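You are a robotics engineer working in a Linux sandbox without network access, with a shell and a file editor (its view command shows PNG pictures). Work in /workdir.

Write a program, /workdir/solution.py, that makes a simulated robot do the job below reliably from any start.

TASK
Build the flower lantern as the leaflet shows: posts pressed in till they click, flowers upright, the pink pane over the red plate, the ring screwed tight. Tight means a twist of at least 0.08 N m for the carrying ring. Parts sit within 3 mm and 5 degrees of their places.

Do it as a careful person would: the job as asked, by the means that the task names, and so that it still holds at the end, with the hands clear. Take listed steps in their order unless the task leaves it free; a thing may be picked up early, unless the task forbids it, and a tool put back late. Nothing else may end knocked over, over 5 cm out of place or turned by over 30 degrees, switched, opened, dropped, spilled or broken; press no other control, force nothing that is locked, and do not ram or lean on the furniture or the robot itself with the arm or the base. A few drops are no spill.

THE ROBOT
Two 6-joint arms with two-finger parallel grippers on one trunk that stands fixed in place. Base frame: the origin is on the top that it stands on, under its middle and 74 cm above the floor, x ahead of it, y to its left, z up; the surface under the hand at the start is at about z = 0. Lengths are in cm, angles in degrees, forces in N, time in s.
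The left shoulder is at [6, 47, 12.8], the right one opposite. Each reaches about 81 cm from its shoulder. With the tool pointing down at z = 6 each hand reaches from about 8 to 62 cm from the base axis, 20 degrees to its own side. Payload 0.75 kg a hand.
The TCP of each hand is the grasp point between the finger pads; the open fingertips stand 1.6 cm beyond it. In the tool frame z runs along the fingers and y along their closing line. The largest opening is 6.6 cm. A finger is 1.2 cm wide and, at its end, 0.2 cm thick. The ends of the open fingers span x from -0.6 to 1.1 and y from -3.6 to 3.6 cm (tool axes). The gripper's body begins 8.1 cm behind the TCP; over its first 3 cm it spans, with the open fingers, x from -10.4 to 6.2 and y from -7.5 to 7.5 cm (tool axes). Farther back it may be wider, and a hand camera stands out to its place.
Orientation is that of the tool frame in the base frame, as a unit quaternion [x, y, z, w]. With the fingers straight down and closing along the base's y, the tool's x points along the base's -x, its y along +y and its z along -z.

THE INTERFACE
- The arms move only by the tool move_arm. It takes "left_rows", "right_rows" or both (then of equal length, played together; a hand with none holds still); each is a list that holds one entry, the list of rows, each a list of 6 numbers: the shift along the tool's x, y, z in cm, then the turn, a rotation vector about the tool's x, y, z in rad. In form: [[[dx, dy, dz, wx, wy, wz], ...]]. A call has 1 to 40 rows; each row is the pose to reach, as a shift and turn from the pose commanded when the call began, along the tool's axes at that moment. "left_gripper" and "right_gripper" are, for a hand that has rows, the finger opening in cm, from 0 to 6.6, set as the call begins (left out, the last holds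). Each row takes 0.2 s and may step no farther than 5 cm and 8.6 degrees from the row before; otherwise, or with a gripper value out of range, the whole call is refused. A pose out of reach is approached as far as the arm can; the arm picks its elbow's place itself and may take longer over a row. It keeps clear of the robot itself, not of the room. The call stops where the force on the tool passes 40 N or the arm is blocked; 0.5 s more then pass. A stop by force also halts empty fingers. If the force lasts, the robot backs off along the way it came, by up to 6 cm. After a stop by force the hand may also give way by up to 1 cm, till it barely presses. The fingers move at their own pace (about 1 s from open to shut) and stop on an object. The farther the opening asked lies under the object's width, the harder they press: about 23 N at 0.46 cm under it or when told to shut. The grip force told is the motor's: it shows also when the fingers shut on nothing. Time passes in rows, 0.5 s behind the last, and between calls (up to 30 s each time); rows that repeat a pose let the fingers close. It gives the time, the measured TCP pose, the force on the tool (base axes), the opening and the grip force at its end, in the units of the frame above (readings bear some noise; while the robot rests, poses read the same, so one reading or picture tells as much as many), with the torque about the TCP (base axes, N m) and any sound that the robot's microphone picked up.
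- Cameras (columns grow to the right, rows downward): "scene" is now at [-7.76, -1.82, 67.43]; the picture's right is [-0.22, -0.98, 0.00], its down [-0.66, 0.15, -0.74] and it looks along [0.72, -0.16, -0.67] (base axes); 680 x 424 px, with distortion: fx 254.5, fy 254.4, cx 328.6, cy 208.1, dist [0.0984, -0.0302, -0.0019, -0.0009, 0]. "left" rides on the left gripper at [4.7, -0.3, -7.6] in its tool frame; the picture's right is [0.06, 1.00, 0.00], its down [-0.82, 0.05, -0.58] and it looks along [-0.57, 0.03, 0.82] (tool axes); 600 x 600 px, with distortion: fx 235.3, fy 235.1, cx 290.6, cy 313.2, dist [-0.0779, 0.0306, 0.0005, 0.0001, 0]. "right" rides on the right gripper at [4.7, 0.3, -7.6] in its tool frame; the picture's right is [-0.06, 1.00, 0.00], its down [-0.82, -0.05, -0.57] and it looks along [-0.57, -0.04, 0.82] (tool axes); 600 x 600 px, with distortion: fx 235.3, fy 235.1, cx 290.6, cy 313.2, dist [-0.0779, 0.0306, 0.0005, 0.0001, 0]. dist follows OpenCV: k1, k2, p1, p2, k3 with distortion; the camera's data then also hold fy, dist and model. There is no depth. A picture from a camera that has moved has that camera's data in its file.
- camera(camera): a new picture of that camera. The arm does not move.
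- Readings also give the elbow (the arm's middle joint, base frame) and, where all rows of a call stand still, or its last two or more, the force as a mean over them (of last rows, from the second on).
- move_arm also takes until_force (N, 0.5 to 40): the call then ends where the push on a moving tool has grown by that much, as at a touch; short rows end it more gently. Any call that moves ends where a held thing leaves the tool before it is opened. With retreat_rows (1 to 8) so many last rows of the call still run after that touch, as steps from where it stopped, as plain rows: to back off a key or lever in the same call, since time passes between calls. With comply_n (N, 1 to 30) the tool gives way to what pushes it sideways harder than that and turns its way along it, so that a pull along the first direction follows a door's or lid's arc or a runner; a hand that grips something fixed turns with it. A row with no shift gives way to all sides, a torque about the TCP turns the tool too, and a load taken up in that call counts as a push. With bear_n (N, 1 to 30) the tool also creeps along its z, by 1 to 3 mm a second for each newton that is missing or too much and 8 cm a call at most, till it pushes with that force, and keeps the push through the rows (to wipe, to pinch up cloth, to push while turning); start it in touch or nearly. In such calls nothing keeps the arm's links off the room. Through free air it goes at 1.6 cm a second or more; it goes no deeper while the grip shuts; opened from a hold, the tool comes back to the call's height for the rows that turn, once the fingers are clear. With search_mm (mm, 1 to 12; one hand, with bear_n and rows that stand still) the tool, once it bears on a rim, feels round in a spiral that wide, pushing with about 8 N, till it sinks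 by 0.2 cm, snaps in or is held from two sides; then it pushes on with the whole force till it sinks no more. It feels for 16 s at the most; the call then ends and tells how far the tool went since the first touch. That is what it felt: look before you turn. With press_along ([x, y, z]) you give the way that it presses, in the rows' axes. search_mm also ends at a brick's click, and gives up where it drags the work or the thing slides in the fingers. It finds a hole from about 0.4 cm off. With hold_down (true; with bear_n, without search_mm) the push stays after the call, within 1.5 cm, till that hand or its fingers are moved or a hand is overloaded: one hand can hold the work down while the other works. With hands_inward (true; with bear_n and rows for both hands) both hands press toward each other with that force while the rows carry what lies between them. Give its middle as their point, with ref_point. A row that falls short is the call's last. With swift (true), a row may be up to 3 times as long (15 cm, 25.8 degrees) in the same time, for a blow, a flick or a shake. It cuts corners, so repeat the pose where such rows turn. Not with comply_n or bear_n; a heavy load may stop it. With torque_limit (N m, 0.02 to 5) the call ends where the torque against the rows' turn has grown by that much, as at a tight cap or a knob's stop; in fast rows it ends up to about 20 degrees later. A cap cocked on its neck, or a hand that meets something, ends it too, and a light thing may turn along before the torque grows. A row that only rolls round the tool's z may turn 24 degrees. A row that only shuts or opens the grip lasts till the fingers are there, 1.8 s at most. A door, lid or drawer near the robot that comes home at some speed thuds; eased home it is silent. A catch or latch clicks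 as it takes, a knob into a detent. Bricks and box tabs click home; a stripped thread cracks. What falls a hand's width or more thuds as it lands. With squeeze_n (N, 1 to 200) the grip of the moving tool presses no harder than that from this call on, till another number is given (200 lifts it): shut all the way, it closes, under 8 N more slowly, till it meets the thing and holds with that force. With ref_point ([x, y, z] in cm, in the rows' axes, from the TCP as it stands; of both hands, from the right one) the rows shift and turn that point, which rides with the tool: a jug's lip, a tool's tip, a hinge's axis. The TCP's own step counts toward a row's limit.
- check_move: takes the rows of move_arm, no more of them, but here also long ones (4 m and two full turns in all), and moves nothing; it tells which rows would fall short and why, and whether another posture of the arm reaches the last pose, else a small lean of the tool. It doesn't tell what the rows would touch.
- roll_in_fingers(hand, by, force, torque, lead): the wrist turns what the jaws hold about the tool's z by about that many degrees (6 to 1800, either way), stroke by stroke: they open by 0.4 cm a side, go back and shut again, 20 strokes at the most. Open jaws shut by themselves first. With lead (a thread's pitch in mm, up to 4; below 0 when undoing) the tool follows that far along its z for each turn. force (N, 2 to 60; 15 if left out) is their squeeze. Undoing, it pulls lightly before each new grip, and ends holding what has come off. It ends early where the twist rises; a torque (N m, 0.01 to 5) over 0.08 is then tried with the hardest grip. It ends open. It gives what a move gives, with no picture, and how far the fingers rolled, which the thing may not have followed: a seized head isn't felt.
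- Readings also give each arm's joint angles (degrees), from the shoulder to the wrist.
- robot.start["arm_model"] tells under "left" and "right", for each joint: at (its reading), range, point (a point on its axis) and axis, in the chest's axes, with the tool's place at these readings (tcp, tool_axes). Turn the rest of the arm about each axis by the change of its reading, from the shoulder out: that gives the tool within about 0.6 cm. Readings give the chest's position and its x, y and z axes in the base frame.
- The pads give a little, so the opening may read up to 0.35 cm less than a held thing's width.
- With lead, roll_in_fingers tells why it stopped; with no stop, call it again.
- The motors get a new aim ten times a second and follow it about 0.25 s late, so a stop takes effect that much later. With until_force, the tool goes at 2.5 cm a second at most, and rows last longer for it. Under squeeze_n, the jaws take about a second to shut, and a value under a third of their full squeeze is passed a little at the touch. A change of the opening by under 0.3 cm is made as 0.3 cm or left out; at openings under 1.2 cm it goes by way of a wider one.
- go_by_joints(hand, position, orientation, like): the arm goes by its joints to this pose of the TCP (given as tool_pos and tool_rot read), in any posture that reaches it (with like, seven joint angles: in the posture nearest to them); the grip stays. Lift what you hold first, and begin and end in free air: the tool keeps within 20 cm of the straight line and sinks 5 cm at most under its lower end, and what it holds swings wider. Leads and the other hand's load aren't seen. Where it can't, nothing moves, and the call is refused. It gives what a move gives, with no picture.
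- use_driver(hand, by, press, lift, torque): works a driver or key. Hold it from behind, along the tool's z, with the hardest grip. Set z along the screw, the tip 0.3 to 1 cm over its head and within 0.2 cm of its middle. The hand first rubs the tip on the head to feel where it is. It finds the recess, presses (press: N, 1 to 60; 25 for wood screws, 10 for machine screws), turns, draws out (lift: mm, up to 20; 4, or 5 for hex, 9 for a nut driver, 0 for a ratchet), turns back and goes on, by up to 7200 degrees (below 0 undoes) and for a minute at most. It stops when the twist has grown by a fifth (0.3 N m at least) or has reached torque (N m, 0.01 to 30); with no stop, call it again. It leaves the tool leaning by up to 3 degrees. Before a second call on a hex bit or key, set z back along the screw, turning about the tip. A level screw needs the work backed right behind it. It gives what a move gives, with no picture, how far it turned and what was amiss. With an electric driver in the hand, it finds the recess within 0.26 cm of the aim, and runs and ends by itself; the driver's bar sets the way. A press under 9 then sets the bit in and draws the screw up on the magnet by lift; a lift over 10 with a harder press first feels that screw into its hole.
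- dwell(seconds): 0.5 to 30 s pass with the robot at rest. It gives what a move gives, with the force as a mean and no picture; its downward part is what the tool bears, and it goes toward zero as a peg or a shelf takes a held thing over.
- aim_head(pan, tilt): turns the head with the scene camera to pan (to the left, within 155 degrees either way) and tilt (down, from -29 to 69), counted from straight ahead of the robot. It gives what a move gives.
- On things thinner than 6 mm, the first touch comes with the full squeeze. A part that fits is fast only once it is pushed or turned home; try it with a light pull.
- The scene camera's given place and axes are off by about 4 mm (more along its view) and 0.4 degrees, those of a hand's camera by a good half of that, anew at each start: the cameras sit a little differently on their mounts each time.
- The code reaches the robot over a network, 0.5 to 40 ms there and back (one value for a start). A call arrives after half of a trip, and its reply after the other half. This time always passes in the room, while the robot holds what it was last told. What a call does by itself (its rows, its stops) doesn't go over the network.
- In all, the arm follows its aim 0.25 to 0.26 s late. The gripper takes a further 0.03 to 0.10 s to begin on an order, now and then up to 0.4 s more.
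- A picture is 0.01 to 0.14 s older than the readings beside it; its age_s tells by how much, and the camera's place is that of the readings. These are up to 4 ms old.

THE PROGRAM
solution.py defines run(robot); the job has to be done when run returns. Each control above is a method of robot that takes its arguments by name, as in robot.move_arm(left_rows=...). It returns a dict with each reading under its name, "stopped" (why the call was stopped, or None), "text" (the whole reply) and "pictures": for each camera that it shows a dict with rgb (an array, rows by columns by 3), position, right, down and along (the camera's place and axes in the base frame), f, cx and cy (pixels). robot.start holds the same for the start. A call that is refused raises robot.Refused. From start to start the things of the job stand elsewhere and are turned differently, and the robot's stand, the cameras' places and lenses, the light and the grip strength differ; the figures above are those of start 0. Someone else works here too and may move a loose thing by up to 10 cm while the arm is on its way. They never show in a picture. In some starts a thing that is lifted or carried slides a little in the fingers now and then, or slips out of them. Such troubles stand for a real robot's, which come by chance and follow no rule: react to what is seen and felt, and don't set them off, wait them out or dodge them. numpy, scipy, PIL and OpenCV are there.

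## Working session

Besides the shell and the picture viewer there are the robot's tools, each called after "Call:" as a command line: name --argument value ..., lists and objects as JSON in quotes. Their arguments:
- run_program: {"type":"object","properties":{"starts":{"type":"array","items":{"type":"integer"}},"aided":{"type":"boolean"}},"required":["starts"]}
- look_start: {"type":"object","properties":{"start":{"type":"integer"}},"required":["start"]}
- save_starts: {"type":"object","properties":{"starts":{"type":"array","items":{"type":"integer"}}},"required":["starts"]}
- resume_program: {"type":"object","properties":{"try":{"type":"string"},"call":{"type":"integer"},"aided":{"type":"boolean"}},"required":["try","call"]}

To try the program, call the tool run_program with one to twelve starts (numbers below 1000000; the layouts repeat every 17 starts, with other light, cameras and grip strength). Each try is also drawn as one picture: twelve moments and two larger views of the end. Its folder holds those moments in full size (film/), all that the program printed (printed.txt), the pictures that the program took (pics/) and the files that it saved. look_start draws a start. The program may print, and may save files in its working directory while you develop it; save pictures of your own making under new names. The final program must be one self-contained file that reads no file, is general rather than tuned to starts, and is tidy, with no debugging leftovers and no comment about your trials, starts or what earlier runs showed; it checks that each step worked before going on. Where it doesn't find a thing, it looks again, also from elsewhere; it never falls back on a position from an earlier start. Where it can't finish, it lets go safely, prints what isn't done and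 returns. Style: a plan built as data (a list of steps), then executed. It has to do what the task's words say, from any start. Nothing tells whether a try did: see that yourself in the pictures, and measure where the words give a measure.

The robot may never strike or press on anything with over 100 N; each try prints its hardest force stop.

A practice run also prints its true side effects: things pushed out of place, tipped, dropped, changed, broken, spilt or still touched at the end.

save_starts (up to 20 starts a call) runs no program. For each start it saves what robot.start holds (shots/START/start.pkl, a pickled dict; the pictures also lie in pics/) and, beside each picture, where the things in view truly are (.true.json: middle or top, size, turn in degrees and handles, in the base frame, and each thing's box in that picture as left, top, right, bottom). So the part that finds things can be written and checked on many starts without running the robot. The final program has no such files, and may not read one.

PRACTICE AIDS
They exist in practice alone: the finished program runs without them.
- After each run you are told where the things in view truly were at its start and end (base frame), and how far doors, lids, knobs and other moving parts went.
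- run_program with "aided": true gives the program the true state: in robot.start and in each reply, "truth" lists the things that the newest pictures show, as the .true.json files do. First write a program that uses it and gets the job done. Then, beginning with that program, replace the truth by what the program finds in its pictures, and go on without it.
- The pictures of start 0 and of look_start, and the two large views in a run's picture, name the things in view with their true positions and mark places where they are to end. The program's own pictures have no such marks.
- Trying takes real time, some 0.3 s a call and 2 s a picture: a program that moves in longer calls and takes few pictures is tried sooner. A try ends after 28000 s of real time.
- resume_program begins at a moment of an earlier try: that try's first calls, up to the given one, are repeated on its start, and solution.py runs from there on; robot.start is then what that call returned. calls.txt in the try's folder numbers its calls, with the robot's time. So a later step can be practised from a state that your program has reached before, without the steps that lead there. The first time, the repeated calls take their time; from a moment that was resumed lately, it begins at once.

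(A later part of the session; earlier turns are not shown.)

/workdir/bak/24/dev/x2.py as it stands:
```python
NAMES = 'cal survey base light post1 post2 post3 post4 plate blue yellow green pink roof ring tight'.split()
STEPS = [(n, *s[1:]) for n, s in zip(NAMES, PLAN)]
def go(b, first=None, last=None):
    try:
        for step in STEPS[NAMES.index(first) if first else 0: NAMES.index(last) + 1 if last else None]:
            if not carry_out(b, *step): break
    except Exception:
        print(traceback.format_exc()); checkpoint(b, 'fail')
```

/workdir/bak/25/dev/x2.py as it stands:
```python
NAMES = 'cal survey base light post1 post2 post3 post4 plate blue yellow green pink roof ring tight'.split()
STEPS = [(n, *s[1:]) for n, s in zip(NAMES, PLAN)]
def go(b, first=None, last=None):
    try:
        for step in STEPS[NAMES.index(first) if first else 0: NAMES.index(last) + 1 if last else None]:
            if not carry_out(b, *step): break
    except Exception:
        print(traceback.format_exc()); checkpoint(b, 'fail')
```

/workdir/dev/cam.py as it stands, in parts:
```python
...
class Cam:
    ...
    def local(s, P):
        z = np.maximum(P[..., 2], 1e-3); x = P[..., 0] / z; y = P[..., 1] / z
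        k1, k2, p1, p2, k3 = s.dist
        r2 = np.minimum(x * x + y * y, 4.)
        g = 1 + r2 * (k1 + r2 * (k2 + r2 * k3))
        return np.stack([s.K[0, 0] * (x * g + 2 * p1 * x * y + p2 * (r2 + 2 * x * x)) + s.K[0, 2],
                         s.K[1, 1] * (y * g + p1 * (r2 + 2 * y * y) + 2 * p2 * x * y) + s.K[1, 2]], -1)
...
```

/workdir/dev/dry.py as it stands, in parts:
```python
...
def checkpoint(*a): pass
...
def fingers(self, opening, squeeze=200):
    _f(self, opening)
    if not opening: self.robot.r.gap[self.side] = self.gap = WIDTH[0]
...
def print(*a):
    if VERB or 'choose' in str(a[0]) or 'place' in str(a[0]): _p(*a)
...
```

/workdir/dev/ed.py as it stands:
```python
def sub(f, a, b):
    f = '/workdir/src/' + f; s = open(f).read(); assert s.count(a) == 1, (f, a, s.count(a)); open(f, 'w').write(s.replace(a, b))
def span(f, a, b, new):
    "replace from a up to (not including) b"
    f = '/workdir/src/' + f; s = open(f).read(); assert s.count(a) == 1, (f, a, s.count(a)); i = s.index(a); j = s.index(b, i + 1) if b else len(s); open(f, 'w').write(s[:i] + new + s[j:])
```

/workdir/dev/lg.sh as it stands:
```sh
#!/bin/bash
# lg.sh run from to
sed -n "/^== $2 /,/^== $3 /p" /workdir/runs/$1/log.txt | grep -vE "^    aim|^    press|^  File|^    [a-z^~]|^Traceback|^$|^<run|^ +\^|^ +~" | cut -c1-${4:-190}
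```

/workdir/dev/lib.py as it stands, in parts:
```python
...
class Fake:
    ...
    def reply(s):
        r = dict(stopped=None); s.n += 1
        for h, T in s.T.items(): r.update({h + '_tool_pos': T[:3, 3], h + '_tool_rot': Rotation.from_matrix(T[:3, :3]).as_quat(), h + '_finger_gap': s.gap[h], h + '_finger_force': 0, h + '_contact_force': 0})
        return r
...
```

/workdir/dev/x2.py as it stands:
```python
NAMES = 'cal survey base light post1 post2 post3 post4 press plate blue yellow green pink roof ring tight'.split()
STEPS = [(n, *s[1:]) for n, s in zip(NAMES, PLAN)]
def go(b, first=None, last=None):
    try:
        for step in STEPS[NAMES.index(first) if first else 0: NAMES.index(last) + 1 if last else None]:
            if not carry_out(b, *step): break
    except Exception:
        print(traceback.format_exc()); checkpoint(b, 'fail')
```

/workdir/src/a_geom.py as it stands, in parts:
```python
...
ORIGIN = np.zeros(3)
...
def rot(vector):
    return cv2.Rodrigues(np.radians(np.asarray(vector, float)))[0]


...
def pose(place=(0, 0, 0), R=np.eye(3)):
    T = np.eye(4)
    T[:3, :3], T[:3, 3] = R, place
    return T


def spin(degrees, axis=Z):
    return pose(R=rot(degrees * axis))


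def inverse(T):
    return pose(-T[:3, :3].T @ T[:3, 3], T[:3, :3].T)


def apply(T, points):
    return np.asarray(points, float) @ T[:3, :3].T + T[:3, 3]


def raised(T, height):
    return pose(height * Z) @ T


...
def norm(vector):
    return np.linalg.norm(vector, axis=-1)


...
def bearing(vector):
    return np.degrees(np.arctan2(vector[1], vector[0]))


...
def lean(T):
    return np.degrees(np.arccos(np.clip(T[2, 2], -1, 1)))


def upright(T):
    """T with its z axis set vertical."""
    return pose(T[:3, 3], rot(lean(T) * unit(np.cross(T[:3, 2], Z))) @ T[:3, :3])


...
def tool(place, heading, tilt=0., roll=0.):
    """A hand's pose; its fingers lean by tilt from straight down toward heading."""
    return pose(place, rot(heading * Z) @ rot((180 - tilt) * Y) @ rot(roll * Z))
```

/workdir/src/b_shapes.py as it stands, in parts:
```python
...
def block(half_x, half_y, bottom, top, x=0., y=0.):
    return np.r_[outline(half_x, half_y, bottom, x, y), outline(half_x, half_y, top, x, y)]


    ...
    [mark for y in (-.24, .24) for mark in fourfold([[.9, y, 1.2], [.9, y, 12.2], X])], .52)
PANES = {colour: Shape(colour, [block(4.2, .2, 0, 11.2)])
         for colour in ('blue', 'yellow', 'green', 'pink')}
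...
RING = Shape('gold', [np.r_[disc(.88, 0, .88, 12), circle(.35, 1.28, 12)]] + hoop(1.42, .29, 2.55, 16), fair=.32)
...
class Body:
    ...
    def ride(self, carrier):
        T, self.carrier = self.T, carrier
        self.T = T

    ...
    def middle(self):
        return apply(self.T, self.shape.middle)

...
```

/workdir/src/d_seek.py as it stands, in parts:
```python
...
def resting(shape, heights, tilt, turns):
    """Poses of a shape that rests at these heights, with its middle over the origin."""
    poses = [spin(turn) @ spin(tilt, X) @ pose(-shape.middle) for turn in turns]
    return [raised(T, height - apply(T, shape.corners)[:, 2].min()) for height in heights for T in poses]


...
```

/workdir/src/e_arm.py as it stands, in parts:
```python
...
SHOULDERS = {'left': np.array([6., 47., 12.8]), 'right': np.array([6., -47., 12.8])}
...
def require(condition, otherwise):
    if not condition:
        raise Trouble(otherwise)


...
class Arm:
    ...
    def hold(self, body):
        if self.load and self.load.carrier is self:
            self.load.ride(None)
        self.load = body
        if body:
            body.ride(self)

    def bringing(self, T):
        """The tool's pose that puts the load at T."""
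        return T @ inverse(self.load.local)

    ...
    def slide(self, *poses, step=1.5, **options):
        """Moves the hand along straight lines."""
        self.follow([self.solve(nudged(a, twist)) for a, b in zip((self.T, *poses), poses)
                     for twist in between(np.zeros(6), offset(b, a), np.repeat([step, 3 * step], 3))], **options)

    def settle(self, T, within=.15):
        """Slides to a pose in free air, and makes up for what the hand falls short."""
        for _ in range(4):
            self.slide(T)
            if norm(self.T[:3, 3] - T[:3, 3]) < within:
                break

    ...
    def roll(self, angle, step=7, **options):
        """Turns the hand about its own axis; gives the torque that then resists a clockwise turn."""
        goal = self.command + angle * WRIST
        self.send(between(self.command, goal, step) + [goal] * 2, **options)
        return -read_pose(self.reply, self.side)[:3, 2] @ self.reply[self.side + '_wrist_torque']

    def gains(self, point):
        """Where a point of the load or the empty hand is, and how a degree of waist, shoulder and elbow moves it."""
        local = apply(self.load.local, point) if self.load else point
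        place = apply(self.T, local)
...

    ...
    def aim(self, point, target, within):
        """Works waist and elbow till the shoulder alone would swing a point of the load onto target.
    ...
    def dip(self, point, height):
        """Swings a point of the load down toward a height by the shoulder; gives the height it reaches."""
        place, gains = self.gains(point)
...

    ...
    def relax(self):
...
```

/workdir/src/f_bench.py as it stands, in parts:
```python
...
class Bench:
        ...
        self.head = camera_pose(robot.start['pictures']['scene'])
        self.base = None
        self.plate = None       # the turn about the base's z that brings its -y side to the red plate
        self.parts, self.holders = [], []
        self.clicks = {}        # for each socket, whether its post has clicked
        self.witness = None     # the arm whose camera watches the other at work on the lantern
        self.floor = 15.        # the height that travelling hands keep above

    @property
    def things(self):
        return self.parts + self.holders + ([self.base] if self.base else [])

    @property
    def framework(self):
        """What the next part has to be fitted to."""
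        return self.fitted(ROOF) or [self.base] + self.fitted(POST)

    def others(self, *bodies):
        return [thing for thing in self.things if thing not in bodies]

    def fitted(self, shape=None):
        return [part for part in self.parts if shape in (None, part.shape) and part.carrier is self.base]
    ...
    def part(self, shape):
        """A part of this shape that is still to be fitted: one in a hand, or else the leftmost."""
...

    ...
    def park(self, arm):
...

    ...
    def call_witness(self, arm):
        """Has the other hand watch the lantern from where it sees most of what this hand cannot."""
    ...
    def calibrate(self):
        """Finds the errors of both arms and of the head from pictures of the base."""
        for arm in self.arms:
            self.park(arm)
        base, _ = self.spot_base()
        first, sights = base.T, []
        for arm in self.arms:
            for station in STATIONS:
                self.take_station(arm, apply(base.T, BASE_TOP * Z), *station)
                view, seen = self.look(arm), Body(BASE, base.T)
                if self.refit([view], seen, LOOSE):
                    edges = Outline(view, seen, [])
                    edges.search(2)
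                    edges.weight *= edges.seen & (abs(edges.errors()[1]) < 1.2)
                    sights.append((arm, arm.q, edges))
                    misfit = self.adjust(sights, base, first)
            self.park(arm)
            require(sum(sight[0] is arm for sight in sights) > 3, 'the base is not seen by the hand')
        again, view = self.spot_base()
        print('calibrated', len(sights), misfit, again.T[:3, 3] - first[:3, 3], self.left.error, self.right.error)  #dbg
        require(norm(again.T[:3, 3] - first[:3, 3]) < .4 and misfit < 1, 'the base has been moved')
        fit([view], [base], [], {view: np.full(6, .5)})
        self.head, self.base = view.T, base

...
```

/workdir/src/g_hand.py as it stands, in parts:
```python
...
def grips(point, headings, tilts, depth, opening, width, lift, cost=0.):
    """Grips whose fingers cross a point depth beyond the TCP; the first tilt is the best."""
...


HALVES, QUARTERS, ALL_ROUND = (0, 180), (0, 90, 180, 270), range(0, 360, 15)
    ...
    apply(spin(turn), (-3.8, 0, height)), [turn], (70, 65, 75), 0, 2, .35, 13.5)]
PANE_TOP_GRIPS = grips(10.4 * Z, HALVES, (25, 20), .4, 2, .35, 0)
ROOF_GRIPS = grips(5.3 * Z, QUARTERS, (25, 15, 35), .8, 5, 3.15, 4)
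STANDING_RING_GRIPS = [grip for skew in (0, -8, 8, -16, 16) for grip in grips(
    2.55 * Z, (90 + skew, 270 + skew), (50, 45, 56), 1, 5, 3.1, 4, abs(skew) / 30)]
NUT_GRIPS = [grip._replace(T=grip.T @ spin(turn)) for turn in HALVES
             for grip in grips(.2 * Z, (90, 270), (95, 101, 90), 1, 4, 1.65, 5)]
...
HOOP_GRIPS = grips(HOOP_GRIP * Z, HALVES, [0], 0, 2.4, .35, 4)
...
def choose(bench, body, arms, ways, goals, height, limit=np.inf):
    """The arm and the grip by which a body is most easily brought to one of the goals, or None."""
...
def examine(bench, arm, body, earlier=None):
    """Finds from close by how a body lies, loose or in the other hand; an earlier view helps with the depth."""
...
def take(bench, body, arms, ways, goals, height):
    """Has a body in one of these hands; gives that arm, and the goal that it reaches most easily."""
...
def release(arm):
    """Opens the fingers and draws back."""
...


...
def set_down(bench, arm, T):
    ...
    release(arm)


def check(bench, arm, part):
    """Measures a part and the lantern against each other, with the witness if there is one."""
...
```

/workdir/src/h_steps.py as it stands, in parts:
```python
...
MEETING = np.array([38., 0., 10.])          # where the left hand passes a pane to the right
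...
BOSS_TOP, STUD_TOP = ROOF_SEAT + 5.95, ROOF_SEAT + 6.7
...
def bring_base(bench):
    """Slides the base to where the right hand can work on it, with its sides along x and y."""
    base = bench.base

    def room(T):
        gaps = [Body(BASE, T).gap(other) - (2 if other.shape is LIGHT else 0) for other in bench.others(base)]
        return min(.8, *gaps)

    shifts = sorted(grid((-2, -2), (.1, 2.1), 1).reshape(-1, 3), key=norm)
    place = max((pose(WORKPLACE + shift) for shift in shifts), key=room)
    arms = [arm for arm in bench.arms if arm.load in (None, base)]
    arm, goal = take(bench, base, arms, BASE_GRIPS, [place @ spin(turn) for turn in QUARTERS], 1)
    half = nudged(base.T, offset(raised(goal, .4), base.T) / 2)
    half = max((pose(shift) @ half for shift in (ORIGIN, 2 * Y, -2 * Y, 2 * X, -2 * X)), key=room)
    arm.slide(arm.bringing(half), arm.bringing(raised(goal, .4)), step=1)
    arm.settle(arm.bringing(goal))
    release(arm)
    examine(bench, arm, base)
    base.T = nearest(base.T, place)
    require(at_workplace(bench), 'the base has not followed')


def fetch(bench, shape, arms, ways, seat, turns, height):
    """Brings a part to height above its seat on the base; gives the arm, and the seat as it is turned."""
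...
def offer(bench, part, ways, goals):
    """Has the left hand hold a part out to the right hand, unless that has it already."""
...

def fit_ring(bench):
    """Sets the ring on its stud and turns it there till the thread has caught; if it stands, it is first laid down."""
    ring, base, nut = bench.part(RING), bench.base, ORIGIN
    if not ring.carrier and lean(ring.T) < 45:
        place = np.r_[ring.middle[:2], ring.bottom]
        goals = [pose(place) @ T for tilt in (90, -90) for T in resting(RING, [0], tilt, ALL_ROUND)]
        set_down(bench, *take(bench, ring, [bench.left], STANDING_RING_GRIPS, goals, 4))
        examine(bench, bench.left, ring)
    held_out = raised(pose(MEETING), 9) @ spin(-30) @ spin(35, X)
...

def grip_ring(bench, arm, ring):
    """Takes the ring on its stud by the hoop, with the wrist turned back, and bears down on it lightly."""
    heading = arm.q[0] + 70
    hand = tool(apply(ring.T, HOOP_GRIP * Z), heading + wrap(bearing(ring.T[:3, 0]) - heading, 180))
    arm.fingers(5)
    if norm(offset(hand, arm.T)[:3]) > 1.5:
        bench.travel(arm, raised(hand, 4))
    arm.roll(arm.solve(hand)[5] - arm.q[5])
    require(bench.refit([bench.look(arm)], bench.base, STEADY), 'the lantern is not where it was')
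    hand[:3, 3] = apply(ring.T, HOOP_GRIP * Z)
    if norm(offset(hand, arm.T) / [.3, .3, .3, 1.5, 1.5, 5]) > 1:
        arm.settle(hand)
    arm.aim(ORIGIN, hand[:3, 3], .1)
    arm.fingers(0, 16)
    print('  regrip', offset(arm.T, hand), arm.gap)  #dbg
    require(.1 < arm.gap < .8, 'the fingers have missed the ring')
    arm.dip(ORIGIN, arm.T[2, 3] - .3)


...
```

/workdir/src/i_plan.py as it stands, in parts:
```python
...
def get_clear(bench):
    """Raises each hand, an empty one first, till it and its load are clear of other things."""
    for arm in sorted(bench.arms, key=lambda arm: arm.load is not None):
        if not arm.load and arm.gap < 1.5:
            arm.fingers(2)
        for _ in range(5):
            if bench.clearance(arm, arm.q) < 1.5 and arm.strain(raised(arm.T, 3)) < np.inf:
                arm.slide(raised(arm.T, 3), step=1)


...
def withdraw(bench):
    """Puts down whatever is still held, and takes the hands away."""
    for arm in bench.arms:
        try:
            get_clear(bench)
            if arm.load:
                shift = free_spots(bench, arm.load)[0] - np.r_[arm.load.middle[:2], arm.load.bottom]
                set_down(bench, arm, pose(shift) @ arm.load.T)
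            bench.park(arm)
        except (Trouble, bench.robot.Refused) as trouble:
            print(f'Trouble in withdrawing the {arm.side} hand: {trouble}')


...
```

```bash
cd /workdir; mkdir -p bak/28; cp -r src bak/28/; for s in 39 17 20; do echo "#### $s"; dev/lg.sh 033_start$s above_ring ring 170 | grep -vE "refit|joint" | head -48; done
```

```text
#### 39
== above_ring call 639 clock 988 real 2309 cpu 181
  rel gold [-0.01 -0.27 21.57] lean 0.7 err [-0.11 -0.17 -0.13] tilt 1 foot [20.7, 25.1] base [40.1, -11.3, 1.2] 91.0
  nut [ 0.15 -0.25  0.79]
  rel gold [-0.39  0.2  21.84] lean 1.2 err [-0.29 -0.   -0.06] tilt 2 foot [20.9, 25.3] base [40.1, -11.3, 1.2] 91.0
  nut [-0.11  0.2   1.06]
  dip [ 0.15  0.01 -0.01] [-13.3, -13.6, -7.1] [ 0.05  1.16  0.17 -0.35 -0.11  0.18]
  turned [ 0.24 -0.25 -0.04] [1.6, 1.8, 7.0] [ 0.07  0.81  0.69 -0.49 -0.57  0.38]
  rel gold [-0.17  0.   20.68] lean 3.8 err [-0.07 -0.4  -0.12] tilt 8 foot [19.6, 24.4] base [40.1, -11.3, 1.2] 91.0
  nut [-0.08  0.04 -0.1 ]
  rel gold [ 0.3   0.02 21.53] lean 7.5 err [-0.   -0.38 -0.07] tilt 8 foot [20.4, 25.2] base [40.1, -11.3, 1.2] 91.0
  nut [0.44 0.07 0.77]
  rel gold [-0.02 -0.47 21.4 ] lean 8.7 err [-0.32 -0.17 -0.1 ] tilt 9 foot [20.3, 25.1] base [40.1, -11.3, 1.2] 91.0
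  nut [ 0.02 -0.19  0.64]
  dip [ 0.06  0.14 -0.12] [11.3, 10.5, 16.2] [-0.05  1.54 -0.77  0.1   0.69 -0.02]
  turned [ 0.19 -0.22 -0.12] [1.3, 1.3, 6.5] [-0.04  1.26 -0.31  0.21  0.18  0.26]
  rel gold [-0.22  0.05 20.7 ] lean 10.7 err [-0.12 -0.35 -0.1 ] tilt 9 foot [19.5, 24.4] base [40.1, -11.3, 1.2] 91.0
  nut [ 0.06 -0.03 -0.04]
  rel gold [-0.22 -0.06 20.94] lean 10.4 err [-0.02 -0.36 -0.16] tilt 9 foot [19.9, 24.7] base [40.1, -11.3, 1.2] 91.0
  nut [-0.05 -0.08  0.2 ]
  rel gold [ 0.32 -0.56 21.45] lean 8.9 err [-0.28 -0.16 -0.05] tilt 9 foot [20.3, 25.1] base [40.1, -11.3, 1.2] 91.0
  nut [ 0.34 -0.29  0.69]
  dip [ 0.06  0.01 -0.06] [-10.5, -10.2, -1.4] [ 0.01  0.93  0.34 -0.01 -0.34 -0.21]
  turned [ 0.24 -0.29 -0.06] [6.1, 6.2, 12.9] [ 0.06  0.65  0.83 -0.04 -0.8   0.07]
  rel gold [-0.09 -0.1  20.65] lean 8.2 err [ 0.01 -0.5  -0.15] tilt 8 foot [19.5, 24.4] base [40.1, -11.3, 1.2] 91.0
  nut [ 0.04 -0.11 -0.11]
  rel gold [-0.02  0.52 20.87] lean 7.1 err [-0.02  0.12 -0.23] tilt 8 foot [19.9, 24.7] base [40.1, -11.3, 1.2] 91.0
  nut [ 0.18 -0.    0.11]
  rel gold [ 0.19 -0.16 21.69] lean 8.3 err [-0.31 -0.16 -0.11] tilt 8 foot [20.6, 25.4] base [40.1, -11.3, 1.2] 91.0
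  nut [0.22 0.05 0.93]
  dip [ 0.02  0.1  -0.15] [-0.4, -0.1, 9.5] [-0.06  1.08 -0.08  0.03  0.13 -0.01]
  turned [ 0.27 -0.22 -0.12] [5.1, 5.1, 13.0] [ 0.15  0.91  0.26 -0.21 -0.13  0.55]
  rel gold [-0.05  0.04 20.66] lean 8.8 err [-0.05 -0.36 -0.14] tilt 8 foot [19.6, 24.4] base [40.1, -11.3, 1.2] 91.0
  nut [ 0.02 -0.07 -0.09]
  rel gold [-0.08  0.44 20.69] lean 10.2 err [-0.08 -0.16 -0.21] tilt 8 foot [19.7, 24.5] base [40.1, -11.3, 1.2] 91.0
  nut [ 0.03 -0.07 -0.05]
  rel gold [ 0.23 -0.27 21.58] lean 9.7 err [-0.37 -0.27 -0.12] tilt 8 foot [20.5, 25.3] base [40.1, -11.3, 1.2] 91.0
  nut [0.32 0.04 0.83]
  dip [-0.06  0.04 -0.14] [-12.3, -13.3, -6.1] [-0.01  0.98  0.12 -0.06  0.04 -0.31]
  turned [ 0.15 -0.33 -0.13] [5.5, 3.4, 11.4] [ 0.13  0.56  0.84  0.05 -0.58  0.1 ]
  rel gold [-0.2  -0.02 20.7 ] lean 10.5 err [-0.1  -0.32 -0.1 ] tilt 8 foot [19.5, 24.4] base [40.1, -11.3, 1.2] 91.0
  nut [ 0.04 -0.08 -0.04]
  rel gold [-0.04  0.17 20.95] lean 9.7 err [-0.04 -0.23 -0.15] tilt 8 foot [19.9, 24.7] base [40.1, -11.3, 1.2] 91.0
  nut [0.15 0.16 0.2 ]
  rel gold [ 0.18 -0.52 21.37] lean 10.0 err [-0.22 -0.12 -0.13] tilt 8 foot [20.3, 25.1] base [40.1, -11.3, 1.2] 91.0
  nut [ 0.13 -0.21  0.62]
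  dip [-0.06  0.03 -0.17] [-11.9, -11.6, -3.5] [-0.1   1.25 -0.14  0.06  0.34 -0.41]
  turned [ 0.17 -0.42 -0.15] [-8.7, -9.4, -1.4] [ 0.13  1.04  0.24 -0.1  -0.13  0.15]
  rel gold [-0.21 -0.01 20.7 ] lean 10.6 err [-0.11 -0.11 -0.1 ] tilt 8 foot [19.5, 24.4] base [40.1, -11.3, 1.2] 91.0
#### 17
== above_ring call 675 clock 1064 real 2418 cpu 269
  rel gold [-0.93 -0.39 21.25] lean 21.7 err [-0.13 -0.29 -0.15] tilt 2 foot [20.3, 24.8] base [38.9, -11.0, 1.2] -178.0
  nut [-1.59  0.76  0.6 ]
  rel gold [ 0.89 -1.04 21.27] lean 21.2 err [-0.01 -0.34 -0.13] tilt 3 foot [20.3, 24.8] base [38.9, -11.0, 1.2] -178.0
  nut [0.15 0.08 0.64]
  dip [ 0.29 -0.09  0.01] [7.9, 6.8, 0.4] [ 0.03 -1.24  1.45 -0.19 -0.88 -0.11]
  turned [ 1.27 -1.52  0.05] [15.4, 16.2, 8.8] [ 0.01 -1.13  1.35 -0.18 -0.88  0.24]
  rel gold [ 1.05 -1.45 20.93] lean 19.2 err [-0.55 -0.05 -0.27] tilt 19 foot [19.7, 25.0] base [38.9, -11.0, 1.2] -178.0
  nut [ 1.92 -1.82  0.25]
  rel gold [ 1.12 -1.31 21.58] lean 19.9 err [-0.68 -0.11 -0.22] tilt 19 foot [20.4, 25.6] base [38.9, -11.0, 1.2] -178.0
  nut [ 2.09 -1.64  0.9 ]
  rel gold [-0.13 -0.49 21.34] lean 21.6 err [ 0.17 -0.49 -0.16] tilt 18 foot [20.1, 25.4] base [38.9, -11.0, 1.2] -178.0
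  nut [-0.94  0.61  0.69]
  dip [0.   0.44 0.06] [-0.5, 0.0, 7.1] [0.07 1.07 0.37 0.06 0.01 0.02]
  turned [ 0.74 -0.48 -0.48] [-2.4, -2.7, 0.0] [ 0.26  0.31  0.56 -0.   -0.19  0.04]
  rel gold [ 0.62 -1.   20.08] lean 23.2 err [-0.58 -0.3  -0.32] tilt 18 foot [19.0, 24.2] base [38.9, -11.0, 1.2] -178.0
  nut [ 1.49 -1.45 -0.53]
  rel gold [ 0.59 -1.09 21.08] lean 24.3 err [-0.61 -0.29 -0.22] tilt 18 foot [19.9, 25.1] base [38.9, -11.0, 1.2] -178.0
  nut [ 1.54 -1.61  0.48]
  rel gold [ 0.07 -0.67 21.16] lean 25.9 err [ 0.07 -0.67 -0.24] tilt 17 foot [20.0, 25.2] base [38.9, -11.0, 1.2] -178.0
  nut [-0.8   0.55  0.58]
  dip [0.09 0.01 0.13] [-2.3, -3.2, 4.8] [ 0.03  1.22  0.26  0.21  0.05 -0.12]
  turned [ 0.77 -0.95 -0.43] [2.7, 1.8, 5.6] [-0.05  0.95 -0.42  0.02  0.54  0.12]
  rel gold [ 0.64 -1.12 20.11] lean 25.5 err [-0.56 -0.32 -0.29] tilt 19 foot [19.0, 24.2] base [38.9, -11.0, 1.2] -178.0
  nut [ 1.55 -1.59 -0.47]
  rel gold [ 0.37 -1.21 20.89] lean 24.6 err [-0.63 -0.11 -0.21] tilt 19 foot [19.7, 25.0] base [38.9, -11.0, 1.2] -178.0
  nut [ 1.33 -1.79  0.29]
  rel gold [-0.01 -0.47 21.29] lean 28.1 err [ 0.19 -0.57 -0.21] tilt 18 foot [20.1, 25.3] base [38.9, -11.0, 1.2] -178.0
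  nut [-0.85  0.77  0.74]
  dip [0.09 0.07 0.02] [-10.1, -10.0, -1.5] [-0.07  1.19  0.08  0.21  0.12 -0.18]
   [781] STOP stopped in row 11 (right hand): the torque grew by the amount asked; the commanded pose is now the measured one
  turned [ 0.92 -0.14  0.04] [2.7, 2.7, 1.0] [0.   1.   0.45 0.   0.   0.  ]
  rel gold [ 0.93 -1.53 20.55] lean 23.9 err [-0.17 -0.73 -0.25] tilt 17 foot [19.4, 24.5] base [38.9, -10.9, 1.2] -178.0
  nut [ 1.44 -0.18 -0.05]
  rel gold [ 0.68 -1.61 21.94] lean 20.0 err [-0.22 -0.81 -0.16] tilt 18 foot [20.7, 25.9] base [38.9, -10.9, 1.2] -178.0
  nut [ 1.25 -0.32  1.3 ]
  rel gold [ 0.04 -1.04 21.1 ] lean 20.5 err [ 0.34 -0.54 -0.2 ] tilt 19 foot [19.9, 25.1] base [38.9, -10.9, 1.2] -178.0
  nut [-0.67 -0.1   0.45]
  dip [-0.07  0.05 -0.39] [3.8, 4.3, 6.4] [-0.02  1.03 -0.14 -0.16  0.18 -0.35]
  turned [-0.36  0.29 -0.4 ] [-2.6, 2.6, 4.2] [-1.42  0.94  0.01 -0.64  0.34  0.1 ]
  rel gold [-0.78  0.1  20.23] lean 20.1 err [-0.58 -0.1  -0.17] tilt 19 foot [19.0, 24.3] base [38.9, -10.9, 1.2] -179.0
  nut [-0.   -0.12 -0.41]
== ring call 813 clock 1248 real 2818 cpu 292
#### 20
== above_ring call 648 clock 988 real 2190 cpu 185
  rel gold [ 0.53 -0.37 21.51] lean 1.6 err [-0.37 -0.07 -0.09] tilt 1 foot [20.6, 25.0] base [39.6, -11.4, 1.2] 2.0
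  nut [ 0.78 -0.46  0.72]
  rel gold [-0.38  0.09 21.35] lean 2.5 err [-0.48 -0.11 -0.15] tilt 1 foot [20.5, 24.9] base [39.6, -11.4, 1.2] 2.0
  nut [-0.03  0.06  0.58]
  dip [-0.02 -0.01 -0.38] [4.2, 3.7, 8.0] [ 0.04  1.61 -0.97 -0.14  0.68  0.2 ]
  turned [ 0.1  -0.04 -0.44] [-6.9, -9.2, -2.2] [ 0.28  1.18 -0.35 -0.07  0.03  0.47]
  rel gold [ 0.07  0.17 20.52] lean 2.4 err [ 0.07 -0.03  0.02] tilt 0 foot [19.6, 23.9] base [39.6, -11.4, 1.2] 2.0
  nut [-0.05  0.05 -0.26]
== ring call 674 clock 1017 real 2257 cpu 188
```

```bash
cd /workdir; cat dev/ringlog.py; python dev/ringlog.py 033 2>&1 | head -80; cat /tmp/rb3.sh | head -60
```

```text
import re, sys, glob
for run in sorted(sum((glob.glob('/workdir/runs/%s*' % a) for a in sys.argv[1:]), [])):
    t = open(run + '/log.txt').read()
    if '== above_ring' not in t: continue
    t = t[t.index('== above_ring'):].split('== ring ')[0]; print(run[-11:])
    rows = t.split('\n'); k = 0
    for i, l in enumerate(rows):
        if l.startswith('  dip'):
            before = [x for x in rows[:i] if x.startswith('  rel')][-1]; after = [x for x in rows[i:] if x.startswith('  rel')][:1]; nut = [x for x in rows[i:] if x.startswith('  nut')][:1]
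            f = lambda x: 'lean %s tilt %s foot %s' % re.search(r'lean (\S+) .*tilt (\S+) foot \[(\S+),', x).groups()
            g = lambda x: re.search(r'\[.*?\]', x)[0]
            k += 1
            if k < 5 or len([x for x in rows[i:] if x.startswith('  dip')]) < 3: print('  ', k, f(before), '| dip', g(l), 'turned', g(rows[i + 1]) if 'turned' in rows[i+1] else rows[i+1][:30], '|', f(after[0]) if after else '', g(nut[0]) if nut else '')
033_start17
   1 lean 21.2 tilt 3 foot 20.3 | dip [ 0.29 -0.09  0.01] turned [ 1.27 -1.52  0.05] | lean 19.2 tilt 19 foot 19.7 [ 1.92 -1.82  0.25]
   2 lean 21.6 tilt 18 foot 20.1 | dip [0.   0.44 0.06] turned [ 0.74 -0.48 -0.48] | lean 23.2 tilt 18 foot 19.0 [ 1.49 -1.45 -0.53]
   3 lean 25.9 tilt 17 foot 20.0 | dip [0.09 0.01 0.13] turned [ 0.77 -0.95 -0.43] | lean 25.5 tilt 19 foot 19.0 [ 1.55 -1.59 -0.47]
   4 lean 28.1 tilt 18 foot 20.1 | dip [0.09 0.07 0.02] turned    [781] STOP stopped in row 1 | lean 23.9 tilt 17 foot 19.4 [ 1.44 -0.18 -0.05]
   5 lean 20.5 tilt 19 foot 19.9 | dip [-0.07  0.05 -0.39] turned [-0.36  0.29 -0.4 ] | lean 20.1 tilt 19 foot 19.0 [-0.   -0.12 -0.41]
033_start20
   1 lean 2.5 tilt 1 foot 20.5 | dip [-0.02 -0.01 -0.38] turned [ 0.1  -0.04 -0.44] | lean 2.4 tilt 0 foot 19.6 [-0.05  0.05 -0.26]
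033_start21
   1 lean 3.7 tilt 3 foot 20.5 | dip [ 0.09  0.08 -0.06] turned [-0.05 -0.08 -0.32] | lean 2.8 tilt 1 foot 19.6 [-0.07  0.06 -0.24]
033_start24
   1 lean 2.3 tilt 2 foot 20.5 | dip [-0.06  0.1  -0.16] turned [ 0.11 -0.64 -0.34] | lean 2.8 tilt 0 foot 19.6 [ 0.   -0.29 -0.4 ]
033_start26
   1 lean 4.6 tilt 1 foot 19.7 | dip [ 0.1  -0.13  0.99] turned [-0.06 -0.04  0.93] | lean 5.3 tilt 0 foot 19.6 [-0.19  0.21  1.09]
033_start27
   1 lean 2.0 tilt 2 foot 20.3 | dip [0.14 0.01 0.02] turned [ 0.24 -0.52 -0.24] | lean 2.1 tilt 0 foot 19.6 [ 0.04 -0.25 -0.35]
033_start39
   1 lean 1.2 tilt 2 foot 20.9 | dip [ 0.15  0.01 -0.01] turned [ 0.24 -0.25 -0.04] | lean 3.8 tilt 8 foot 19.6 [-0.08  0.04 -0.1 ]
   2 lean 8.7 tilt 9 foot 20.3 | dip [ 0.06  0.14 -0.12] turned [ 0.19 -0.22 -0.12] | lean 10.7 tilt 9 foot 19.5 [ 0.06 -0.03 -0.04]
   3 lean 8.9 tilt 9 foot 20.3 | dip [ 0.06  0.01 -0.06] turned [ 0.24 -0.29 -0.06] | lean 8.2 tilt 8 foot 19.5 [ 0.04 -0.11 -0.11]
   4 lean 8.3 tilt 8 foot 20.6 | dip [ 0.02  0.1  -0.15] turned [ 0.27 -0.22 -0.12] | lean 8.8 tilt 8 foot 19.6 [ 0.02 -0.07 -0.09]
   16 lean 7.7 tilt 7 foot 20.3 | dip [-0.1   0.05 -0.13] turned [ 0.15 -0.31 -0.11] | lean 9.6 tilt 7 foot 19.5 [ 0.05 -0.12 -0.1 ]
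   17 lean 8.9 tilt 7 foot 20.1 | dip [-0.04  0.08 -0.09] turned [ 0.25 -0.32 -0.1 ] | lean 10.8 tilt 8 foot 19.5 [ 0.08 -0.12 -0.15]
cd /workdir; python3 /tmp/rb3.py 0 $@ & python3 /tmp/rb3.py 1 $@; wait
python3 -c "
import pickle, numpy as np
d=np.array([x for k in '01' for x in pickle.load(open('/tmp/rb3_%s.pkl'%k,'rb'))]); np.set_printoptions(precision=2,suppress=True)
for k in range(3):
  e=d[d[:,0]==k]; print('$*',k,len(e),'rating',np.percentile(e[:,1],[0,10,50]),'nut err',np.percentile(e[:,2],[50,90,100]),'wrong',((e[:,2]>.35)|(e[:,3]>7)).sum(),'lean err',np.percentile(e[:,3],[50,90,100]),'t %.1f'%e[:,4].mean())"
```

```bash
cd /workdir; cat dev/dry.py; cat dev/lib.py; (bash /tmp/rb3.sh > /tmp/rb3.out 2>&1 &) ; cat /tmp/rb3.py
```

```text
exec(open('/workdir/dev/world.py').read())
# dry run of the motions with perfect sight
import types
class NS(types.SimpleNamespace): __hash__ = object.__hash__
def fake_look(self, arm=None): return NS(number=0, at=lambda *a: np.zeros(3), share=lambda c: 0, project=lambda p: p)
Bench.look = fake_look
Bench.refit = Bench.align = lambda *a: 1
def check(*a): pass
def rel(*a): pass
_cw = Bench.call_witness
def cw(b, arm):
    _cw(b, arm); w = b.witness; _p('  witness', w.camera(w.q)[:3, 3] - arm.T[:3, 3] * [1, 1, 0], 'tilt %.0f' % (180 - lean(w.T)), 'faceon %.2f' % abs(unit(w.camera(w.q)[:3, 3] - arm.load.middle) @ arm.T[:3, 1]), w.q, 'gap %.1f' % min(x.gap(y, 20) for x in w.bodies(w.q, 6.6) for y in arm.bodies(arm.q, 1)))
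Bench.call_witness = cw
def examine(b, arm, body, earlier=None):
    if body.shape is RING and not body.carrier and lean(body.T) > 45:
        body.T = min((pose(np.r_[body.middle[:2], 0]) @ T for t in (101, -101) for T in resting(RING, [.9], t, range(0, 360, 5))), key=lambda T: norm(offset(T, body.T)))
def fit(*a): return 1
def checkpoint(*a): pass
def tell(*a): pass
_f = Arm.fingers
def fingers(self, opening, squeeze=200):
    _f(self, opening)
    if not opening: self.robot.r.gap[self.side] = self.gap = WIDTH[0]
Arm.fingers = fingers
WIDTH = [0]; _c = choose
def choose(*a):
    r = _c(*a)
    if r: WIDTH[0] = r[1].width
    if DETAIL and a[1].shape in DETAIL and a[2] == [a[0].right]:
        b, body = a[:2]
        for g in ([r[1]] if r else a[3]):
            T = body.T @ g.T; q = b.right.solve(T)
            _p('   strain', b.right.strain(T), b.right.strain(T @ pose(-STANDOFF * Z)), q, 'left', b.left.q)
            _p('   ', np.array([[x.gap(y) for y in b.left.bodies(b.left.q, b.left.gap)[:3]] for x in b.right.bodies(q, g.opening)[:3]]).ravel())
            _p('   ', [round(float(min(x.gap(y) for y in b.others(body))), 2) for x in b.right.bodies(q, g.opening)], [round(float(x.gap(LEAFLET)), 2) for x in b.right.bodies(q, g.opening)], [easiest(b, b.right, body, g.T, [goal], a[5])[0] for goal in a[4][:2]])
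            for goal in a[4][:0]:
                q = b.right.solve(goal @ g.T); _p('   goal', b.right.strain(goal @ g.T), [round(float(min(x.gap(y) for y in b.others(body, b.base))), 2) for x in b.right.bodies(q, 3)])
    return r
exec(open('/workdir/dev/x2.py').read())
_p = print
def print(*a):
    if VERB or 'choose' in str(a[0]) or 'place' in str(a[0]): _p(*a)
WORKPLACE[0] = float(os.environ.get("WX", WORKPLACE[0]))
VERB = 0; DETAIL = [RING, PANES['blue'], PANES['yellow']] if os.environ.get('D') else []
for k in map(int, sys.argv[1:]):
    b = world(k); b.plate = 0; _p('start', k)
    for name, f, *args in [s for s in STEPS[2:] if not os.environ.get("S") or s[0] in os.environ["S"].split()]:
        t0, n0, r0 = time.time(), b.robot.n, b.robot.r.rows; b.right.clicked = True
        try: f(b, *args)
        except Trouble as e: _p('  TROUBLE', e, traceback.extract_tb(sys.exc_info()[2])[1:4])
        _p(name, 'calls', b.robot.n - n0, 'rows', b.robot.r.rows - r0, 'cpu %.1f' % (time.time() - t0))
import os, pickle, glob, time, sys, json
for _f in sorted(glob.glob('/workdir/src/[a-z]_*.py')) + ['/workdir/dev/hooks.py']: exec(compile(open(_f).read(), _f, 'exec'))
def load(run, i):
    s = undump(f'/workdir/runs/{run}/shot{i:03d}.pkl'); v = View(s['pic']); v.T, v.tint, v.hands, v.s = s['T'], s['tint'], s['hands'], s
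    return v
def overlay(view, bodies, scene=(), crop=None, sc=2, reach=3, hands=False):
    img = cv2.resize(view.rgb[..., ::-1].copy(), None, fx=sc, fy=sc, interpolation=cv2.INTER_CUBIC)
    pts = []
    for b in bodies:
        o = Outline(view, b, list(scene) + list(bodies)); o.search(reach)
        if not len(o.local): continue
        P, e, _ = o.errors(); uv = view.project(P); pts.append(uv)
        for p, ee, s, bo in zip(uv, e, o.seen, o.border):
            col = (0, 0, 255) if not s or abs(ee) > 1.2 else (0, 255, 0) if bo else (255, 128, 0)
            cv2.circle(img, tuple((((p + .5) * sc - .5) * 8).astype(int)), 6, col, -1, cv2.LINE_AA, 3)
    if hands:
        m = cv2.resize(view.silhouette(view.hands), None, fx=sc, fy=sc, interpolation=cv2.INTER_NEAREST)
        cv2.drawContours(img, cv2.findContours(m, cv2.RETR_LIST, cv2.CHAIN_APPROX_NONE)[0], -1, (255, 0, 255), 1)
    if isinstance(crop, str) and pts:
        p = np.vstack(pts); crop = np.r_[np.maximum(p.min(0) - 15, 0), p.max(0) + 15].astype(int)
    if crop is not None and not isinstance(crop, str): img = img[int(crop[1] * sc):int(crop[3] * sc), int(crop[0] * sc):int(crop[2] * sc)]
    return img
def sheet(ims, cols, out='/workdir/v/a.png', cell=None):
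    if cell: ims = [cv2.resize(i, None, fx=min(cell[0] / i.shape[1], cell[1] / i.shape[0]), fy=min(cell[0] / i.shape[1], cell[1] / i.shape[0]), interpolation=cv2.INTER_AREA) for i in ims]
    H = max(i.shape[0] for i in ims); W = max(i.shape[1] for i in ims)
    ims = [cv2.copyMakeBorder(i, 0, H - i.shape[0], 0, W - i.shape[1], 0) for i in ims]
    while len(ims) % cols: ims.append(ims[0] * 0)
    cv2.imwrite(out, np.vstack([np.hstack(ims[j:j + cols]) for j in range(0, len(ims), cols)]))
def truebody(t):
    n = t['name']; c = np.array(t['centre'])
    sh = BASE if 'base' in n else POST if 'corner post' in n else ROOF if 'roof' in n else RING if 'ring' in n else LIGHT if 'votive' in n else PANES.get(n.split()[0])
    if sh is None: return None
    return Body(sh, pose((c[0], c[1], t['foot_top_z'][0]), rot(t['yaw'] * Z)))
def truths(k):
    tr = {}
    for c in ('scene', 'left', 'right'):
        for t in json.load(open(f'/workdir/shots/{k}/pics/000_{c}.true.json'))['things']: tr[t['name'] + str(t['centre'])] = t
    return list(tr.values())
class Fake:
    "kinematic robot without pictures"
    Refused = Exception
    def __init__(s, k):
        s.start = pickle.load(open(f'/workdir/shots/{k}/start.pkl', 'rb')); s.n = s.rows = 0
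        s.T = {h: read_pose(s.start, h) for h in ('left', 'right')}; s.gap = dict(left=6.6, right=6.6); s.c = {h: links(h, joints(h, T) + SAG)[2] for h, T in s.T.items()}
    def reply(s):
        r = dict(stopped=None); s.n += 1
        for h, T in s.T.items(): r.update({h + '_tool_pos': T[:3, 3], h + '_tool_rot': Rotation.from_matrix(T[:3, :3]).as_quat(), h + '_finger_gap': s.gap[h], h + '_finger_force': 0, h + '_contact_force': 0})
        return r
    def move_arm(s, **kw):
        for h in s.T:
            if h + '_rows' in kw:
                rows = np.array(kw[h + '_rows'][0]); s.rows += len(rows); q0 = joints(h, s.T[h]); last = np.eye(4)
                for row in rows:
                    D = pose(row[:3], rot(np.degrees(row[3:]))); o = offset(D, last); last = D; assert norm(o[:3]) <= 5 and norm(o[3:]) <= 8.6
                    c = joints(h, s.c[h] @ D) - SAG; q0 = np.clip(q0, c - PLAY, c + PLAY)
                s.c[h] = s.c[h] @ D; s.T[h] = links(h, q0)[2]
            if h + '_gripper' in kw: s.gap[h] = max(kw[h + '_gripper'], .4)
        return s.reply()

class Shot(Bench):
    "a bench made from a saved shot"
    def __init__(s, v):
        th = v.s['things']; s.base = [t for t in th if t.shape is BASE][0]; s.holders = [t for t in th if t.shape.colour == 'table']; s.parts = [t for t in th if t is not s.base and t not in s.holders]
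        s.v = v; v.number = 0; s.witness = None; s.arms = [t.carrier for t in th if isinstance(t.carrier, Arm)]; s.robot = type('R', (), dict(truth=v.s['truth']))
    def look(s, arm=None): return s.v
exec(open('/workdir/dev/cases.py').read())
cv2.setNumThreads(1)
import builtins
def print(*a, **k): pass
part = int(sys.argv[1]); ref = '/tmp/ringref_%d.pkl' % part
allc = [c for c in cases('032', '033') if c[0] == 'C' and c[3] == 'gold']
if not os.path.exists(ref):
    out = []
    for k, run in enumerate(sorted({c[1] for c in allc})):
        if k % 2 != part: continue
        local = None
        for c in [c for c in allc if c[1] == run][:4]:
            b, views, body = setup(c)
            if not isinstance(body.carrier, Arm): continue
            if local is not None: body.local = local
            b.refit(views[:1], b.base, STEADY); b.align(views[1]); r = b.refit(views, body, NEAR); Tb, Tv = b.base.T, views[1].T
            fit(views, b.framework + [body], b.things, {b.base: STEADY, body: NEAR, views[1]: STEADY}, (5, 3, 2, 2))
            local = body.local; out.append((c, Tb, Tv, body.T))
    pickle.dump(out, open(ref, 'wb'))
for p in sys.argv[2:]: exec(open('/tmp/patch_%s.py' % p).read())
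rng = np.random.default_rng(1); res = []
for c, Tb, Tv, T in pickle.load(open(ref, 'rb')):
    b, views, body = setup(c); hand = body.carrier.T; tr = true_of(views[1].s['truth'], body)
    for k in range(3):
        b.base.T, views[1].T = Tb, Tv
        slip = [pose((rng.normal() * .2, 0, rng.choice([-1, 1]) * rng.uniform(.3, .7))), spin(rng.choice([-1, 1]) * rng.uniform(5, 20), Y), pose(rng.normal(size=3) * .15)][k]
        body.T = hand @ slip @ inverse(hand) @ T; t0 = time.time()
        r = b.refit(views, body, NEAR)
        if r: fit(views, b.framework + [body], b.things, {b.base: STEADY, body: NEAR, views[1]: STEADY}, (5, 3, 2, 2))
        res.append((k, r, norm(body.T[:3, 3] - T[:3, 3]), abs(lean(body.T) - tr['tilt']) if tr else 0, time.time() - t0))
pickle.dump(res, open('/tmp/rb3_%d.pkl' % part, 'wb'))
```

```bash
cd /workdir; cat > /tmp/e1.py <<'EOF'
exec(open('/workdir/dev/ed.py').read())
sub('b_shapes.py', "block(4.2, .2, 0, 11.2)", "block(4.2, .185, 0, 11.2)")
sub('g_hand.py', "PANE_TOP_GRIPS = grips(10.4 * Z, HALVES, (25, 20), .4, 2, .35, 0)",
 "PANE_TOP_GRIPS = [grip for x in (0, -1, 1, -2, 2)\n                  for grip in grips((x, 0, 10.4), HALVES, (25, 20), .4, 2, .35, 0, abs(x))]")
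sub('g_hand.py', "for skew in (0, -8, 8, -16, 16)", "for skew in (0, -7, 7)")
sub('h_steps.py', "    arm.settle(arm.bringing(goal))\n    release(arm)\n    examine", "    arm.slide(arm.bringing(goal), free=False)\n    release(arm)\n    examine")
sub('h_steps.py', "    arms = [arm for arm in bench.arms if arm.load in (None, base)]\n", "    arms = [arm for arm in bench.arms if not arm.load]\n")
sub('i_plan.py', """    for arm in sorted(bench.arms, key=lambda arm: arm.load is not None):
        if not arm.load and arm.gap < 1.5:
""", """    for arm in bench.empty_first:
        if arm.load and arm.load is bench.base:
            release(arm)
        if not arm.load and arm.gap < 1.5:
""")
sub('i_plan.py', "    for arm in bench.arms:\n        try:", "    for arm in bench.empty_first:\n        try:")
sub('f_bench.py', """    @property
    def things(self):""", """    @property
    def empty_first(self):
        return sorted(self.arms, key=lambda arm: arm.load is not None)

    @property
    def things(self):""")
sub('f_bench.py', """        for arm in self.arms:
            self.park(arm)
        views, self.floor""", """        for arm in self.empty_first:
            self.park(arm)
        views, self.floor""")
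span('h_steps.py', "def fit_ring(bench):", "def grip_ring(", '''def lay_down(bench, ring):
    """Lays the standing ring flat, so that it can be taken by its nut; if it faces the hand badly, it is first turned."""
    arms, place = [bench.left], pose(np.r_[ring.middle[:2], ring.bottom])
    flat = [place @ T for tilt in (90, -90) for T in resting(RING, [0], tilt, ALL_ROUND)]
    if not choose(bench, ring, arms, STANDING_RING_GRIPS, flat, 4, 2.5):
        facing = place @ spin(bearing(place[:3, 3] - SHOULDERS['left']) + 90)
        set_down(bench, *take(bench, ring, arms, HOOP_GRIPS, [facing @ spin(half) for half in HALVES], 4))
    set_down(bench, *take(bench, ring, arms, STANDING_RING_GRIPS, flat, 4))
    examine(bench, bench.left, ring)


def thread_ring(bench, arm, ring):
    """Tries to set the nut over the stud's end; tells whether it has dropped onto it and is let go."""
    def nut():
        check(bench, arm, ring)
        place = (inverse(bench.base.T) @ ring.T)[:3, 3] - STUD_TOP * Z
        print('  nut', place)  #dbg
        return norm(place[:2]), place[2]

    nut()
    hand = tool(ORIGIN, arm.q[0] + 90)
    held = hand @ ring.local
    held = upright(held) if lean(held) > 4 else held
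    arm.settle(arm.bringing(pose(apply(bench.base.T, (STUD_TOP + .6) * Z), held[:3, :3])))
    nut()
    stud = apply(bench.base.T, STUD_TOP * Z)
    for depth in (-.2, .35):
        arm.aim(ORIGIN, stud, .06)
        arm.dip(ORIGIN, stud[2] - depth)
    print('  dip', arm.gains(ORIGIN)[0] - stud, arm.reply['right_contact_force'], arm.wind)  #dbg
    for angle in (-35, 70):
        arm.roll(angle, torque_limit=.1)
    print('  turned', arm.gains(ORIGIN)[0] - stud, arm.reply['right_contact_force'], arm.wind)  #dbg
    aside, height = nut()
    if aside < .3 and height < .1:
        arm.relax()
        arm.fingers(1.5)    # between loosened fingers the ring rights itself
        aside, height = nut()
        if aside < .3 and height < -.13:
            return True
        arm.fingers(0)
        arm.hold(ring)
    arm.dip(ORIGIN, stud[2] + .6)
    return False


def fit_ring(bench):
    ring, base = bench.part(RING), bench.base
    if not ring.carrier and lean(ring.T) < 45:
        lay_down(bench, ring)
    held_out = raised(pose(MEETING), 9) @ spin(-30) @ spin(35, X)
    offer(bench, ring, NUT_GRIPS, [held_out @ spin(10 + half) for half in HALVES])
    arm, _ = fetch(bench, RING, [bench.right], HOOP_GRIPS, pose(STUD_TOP * Z), ALL_ROUND, 1.2)
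    arm.roll(-90 - arm.q[5])
    bench.call_witness(arm)
    checkpoint(bench, 'above_ring')  #dbg
    require(any(thread_ring(bench, arm, ring) for _ in range(10)), 'the nut does not go onto the stud')
    arm.fingers(5)
    ring.ride(base)
    ring.local = pose((BOSS_TOP + .3) * Z, rot(bearing(ring.local[:3, 0]) * Z))


''')
EOF
python /tmp/e1.py; S=ring python dev/dry.py 0 1 2 10 2>&1 | tail -40; cat /tmp/rb3.out
```

```text
start 0
  choose left cost 1.93 tilt 56 heading -4
  choose left cost 1.93 tilt 56 heading -4
  choose left cost 1.43 tilt 56 heading -4
  choose left cost 2.21 tilt 6 heading 15
  choose left cost 1.71 tilt 6 heading 15
  TROUBLE there is no way to take hold of the part [<FrameSummary file /workdir/src/h_steps.py, line 260 in fit_ring>, <FrameSummary file /workdir/src/h_steps.py, line 40 in fetch>, <FrameSummary file /workdir/src/g_hand.py, line 140 in take>]
ring calls 22 rows 160 cpu 7.4
start 1
  choose left cost 0.63 tilt 0 heading 95
  choose left cost 0.13 tilt 0 heading 95
  TROUBLE there is no way to take hold of the part [<FrameSummary file /workdir/src/h_steps.py, line 257 in fit_ring>, <FrameSummary file /workdir/src/h_steps.py, line 215 in lay_down>, <FrameSummary file /workdir/src/g_hand.py, line 140 in take>]
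ring calls 12 rows 50 cpu 1.0
start 2
  choose left cost 1.81 tilt 56 heading -2
  choose left cost 1.81 tilt 56 heading -2
  choose left cost 1.31 tilt 56 heading -2
  choose left cost 1.29 tilt 11 heading 90
  choose left cost 0.79 tilt 11 heading 90
  TROUBLE there is no way to take hold of the part [<FrameSummary file /workdir/src/h_steps.py, line 260 in fit_ring>, <FrameSummary file /workdir/src/h_steps.py, line 40 in fetch>, <FrameSummary file /workdir/src/g_hand.py, line 140 in take>]
ring calls 22 rows 170 cpu 8.4
start 10
  choose left cost 1.99 tilt 50 heading 0
  choose left cost 1.99 tilt 50 heading 0
  choose left cost 1.49 tilt 50 heading 0
  choose left cost 2.71 tilt 6 heading 15
  choose left cost 2.21 tilt 6 heading 15
  TROUBLE there is no way to take hold of the part [<FrameSummary file /workdir/src/h_steps.py, line 260 in fit_ring>, <FrameSummary file /workdir/src/h_steps.py, line 40 in fetch>, <FrameSummary file /workdir/src/g_hand.py, line 140 in take>]
ring calls 22 rows 149 cpu 10.9
```

```bash
cd /workdir; python dev/dry.py 0 1 2 10 2>&1 | awk '/^start/{print} /^roof/{f=1;next} /^tight/{f=0} f' | head -70; cat /tmp/rb3.out
```

```text
start 0
  choose left cost 1.46 tilt 50 heading -4
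  choose left cost 1.46 tilt 50 heading -4
  choose left cost 0.96 tilt 50 heading -4
  choose left cost 0.84 tilt 6 heading 15
  choose left cost 0.34 tilt 6 heading 15
  choose right cost 2.82 tilt 35 heading -22
  choose right cost 2.32 tilt 35 heading -22
Traceback (most recent call last):
  File "/workdir/dev/dry.py", line 49, in <module>
    try: f(b, *args)
         ~^^^^^^^^^^
  File "/workdir/src/h_steps.py", line 261, in fit_ring
    arm.roll(-90 - arm.q[5])
    ~~~~~~~~^^^^^^^^^^^^^^^^
  File "/workdir/src/e_arm.py", line 169, in roll
    return -read_pose(self.reply, self.side)[:3, 2] @ self.reply[self.side + '_wrist_torque']
                                                      ~~~~~~~~~~^^^^^^^^^^^^^^^^^^^^^^^^^^^^^
KeyError: 'right_wrist_torque'
```

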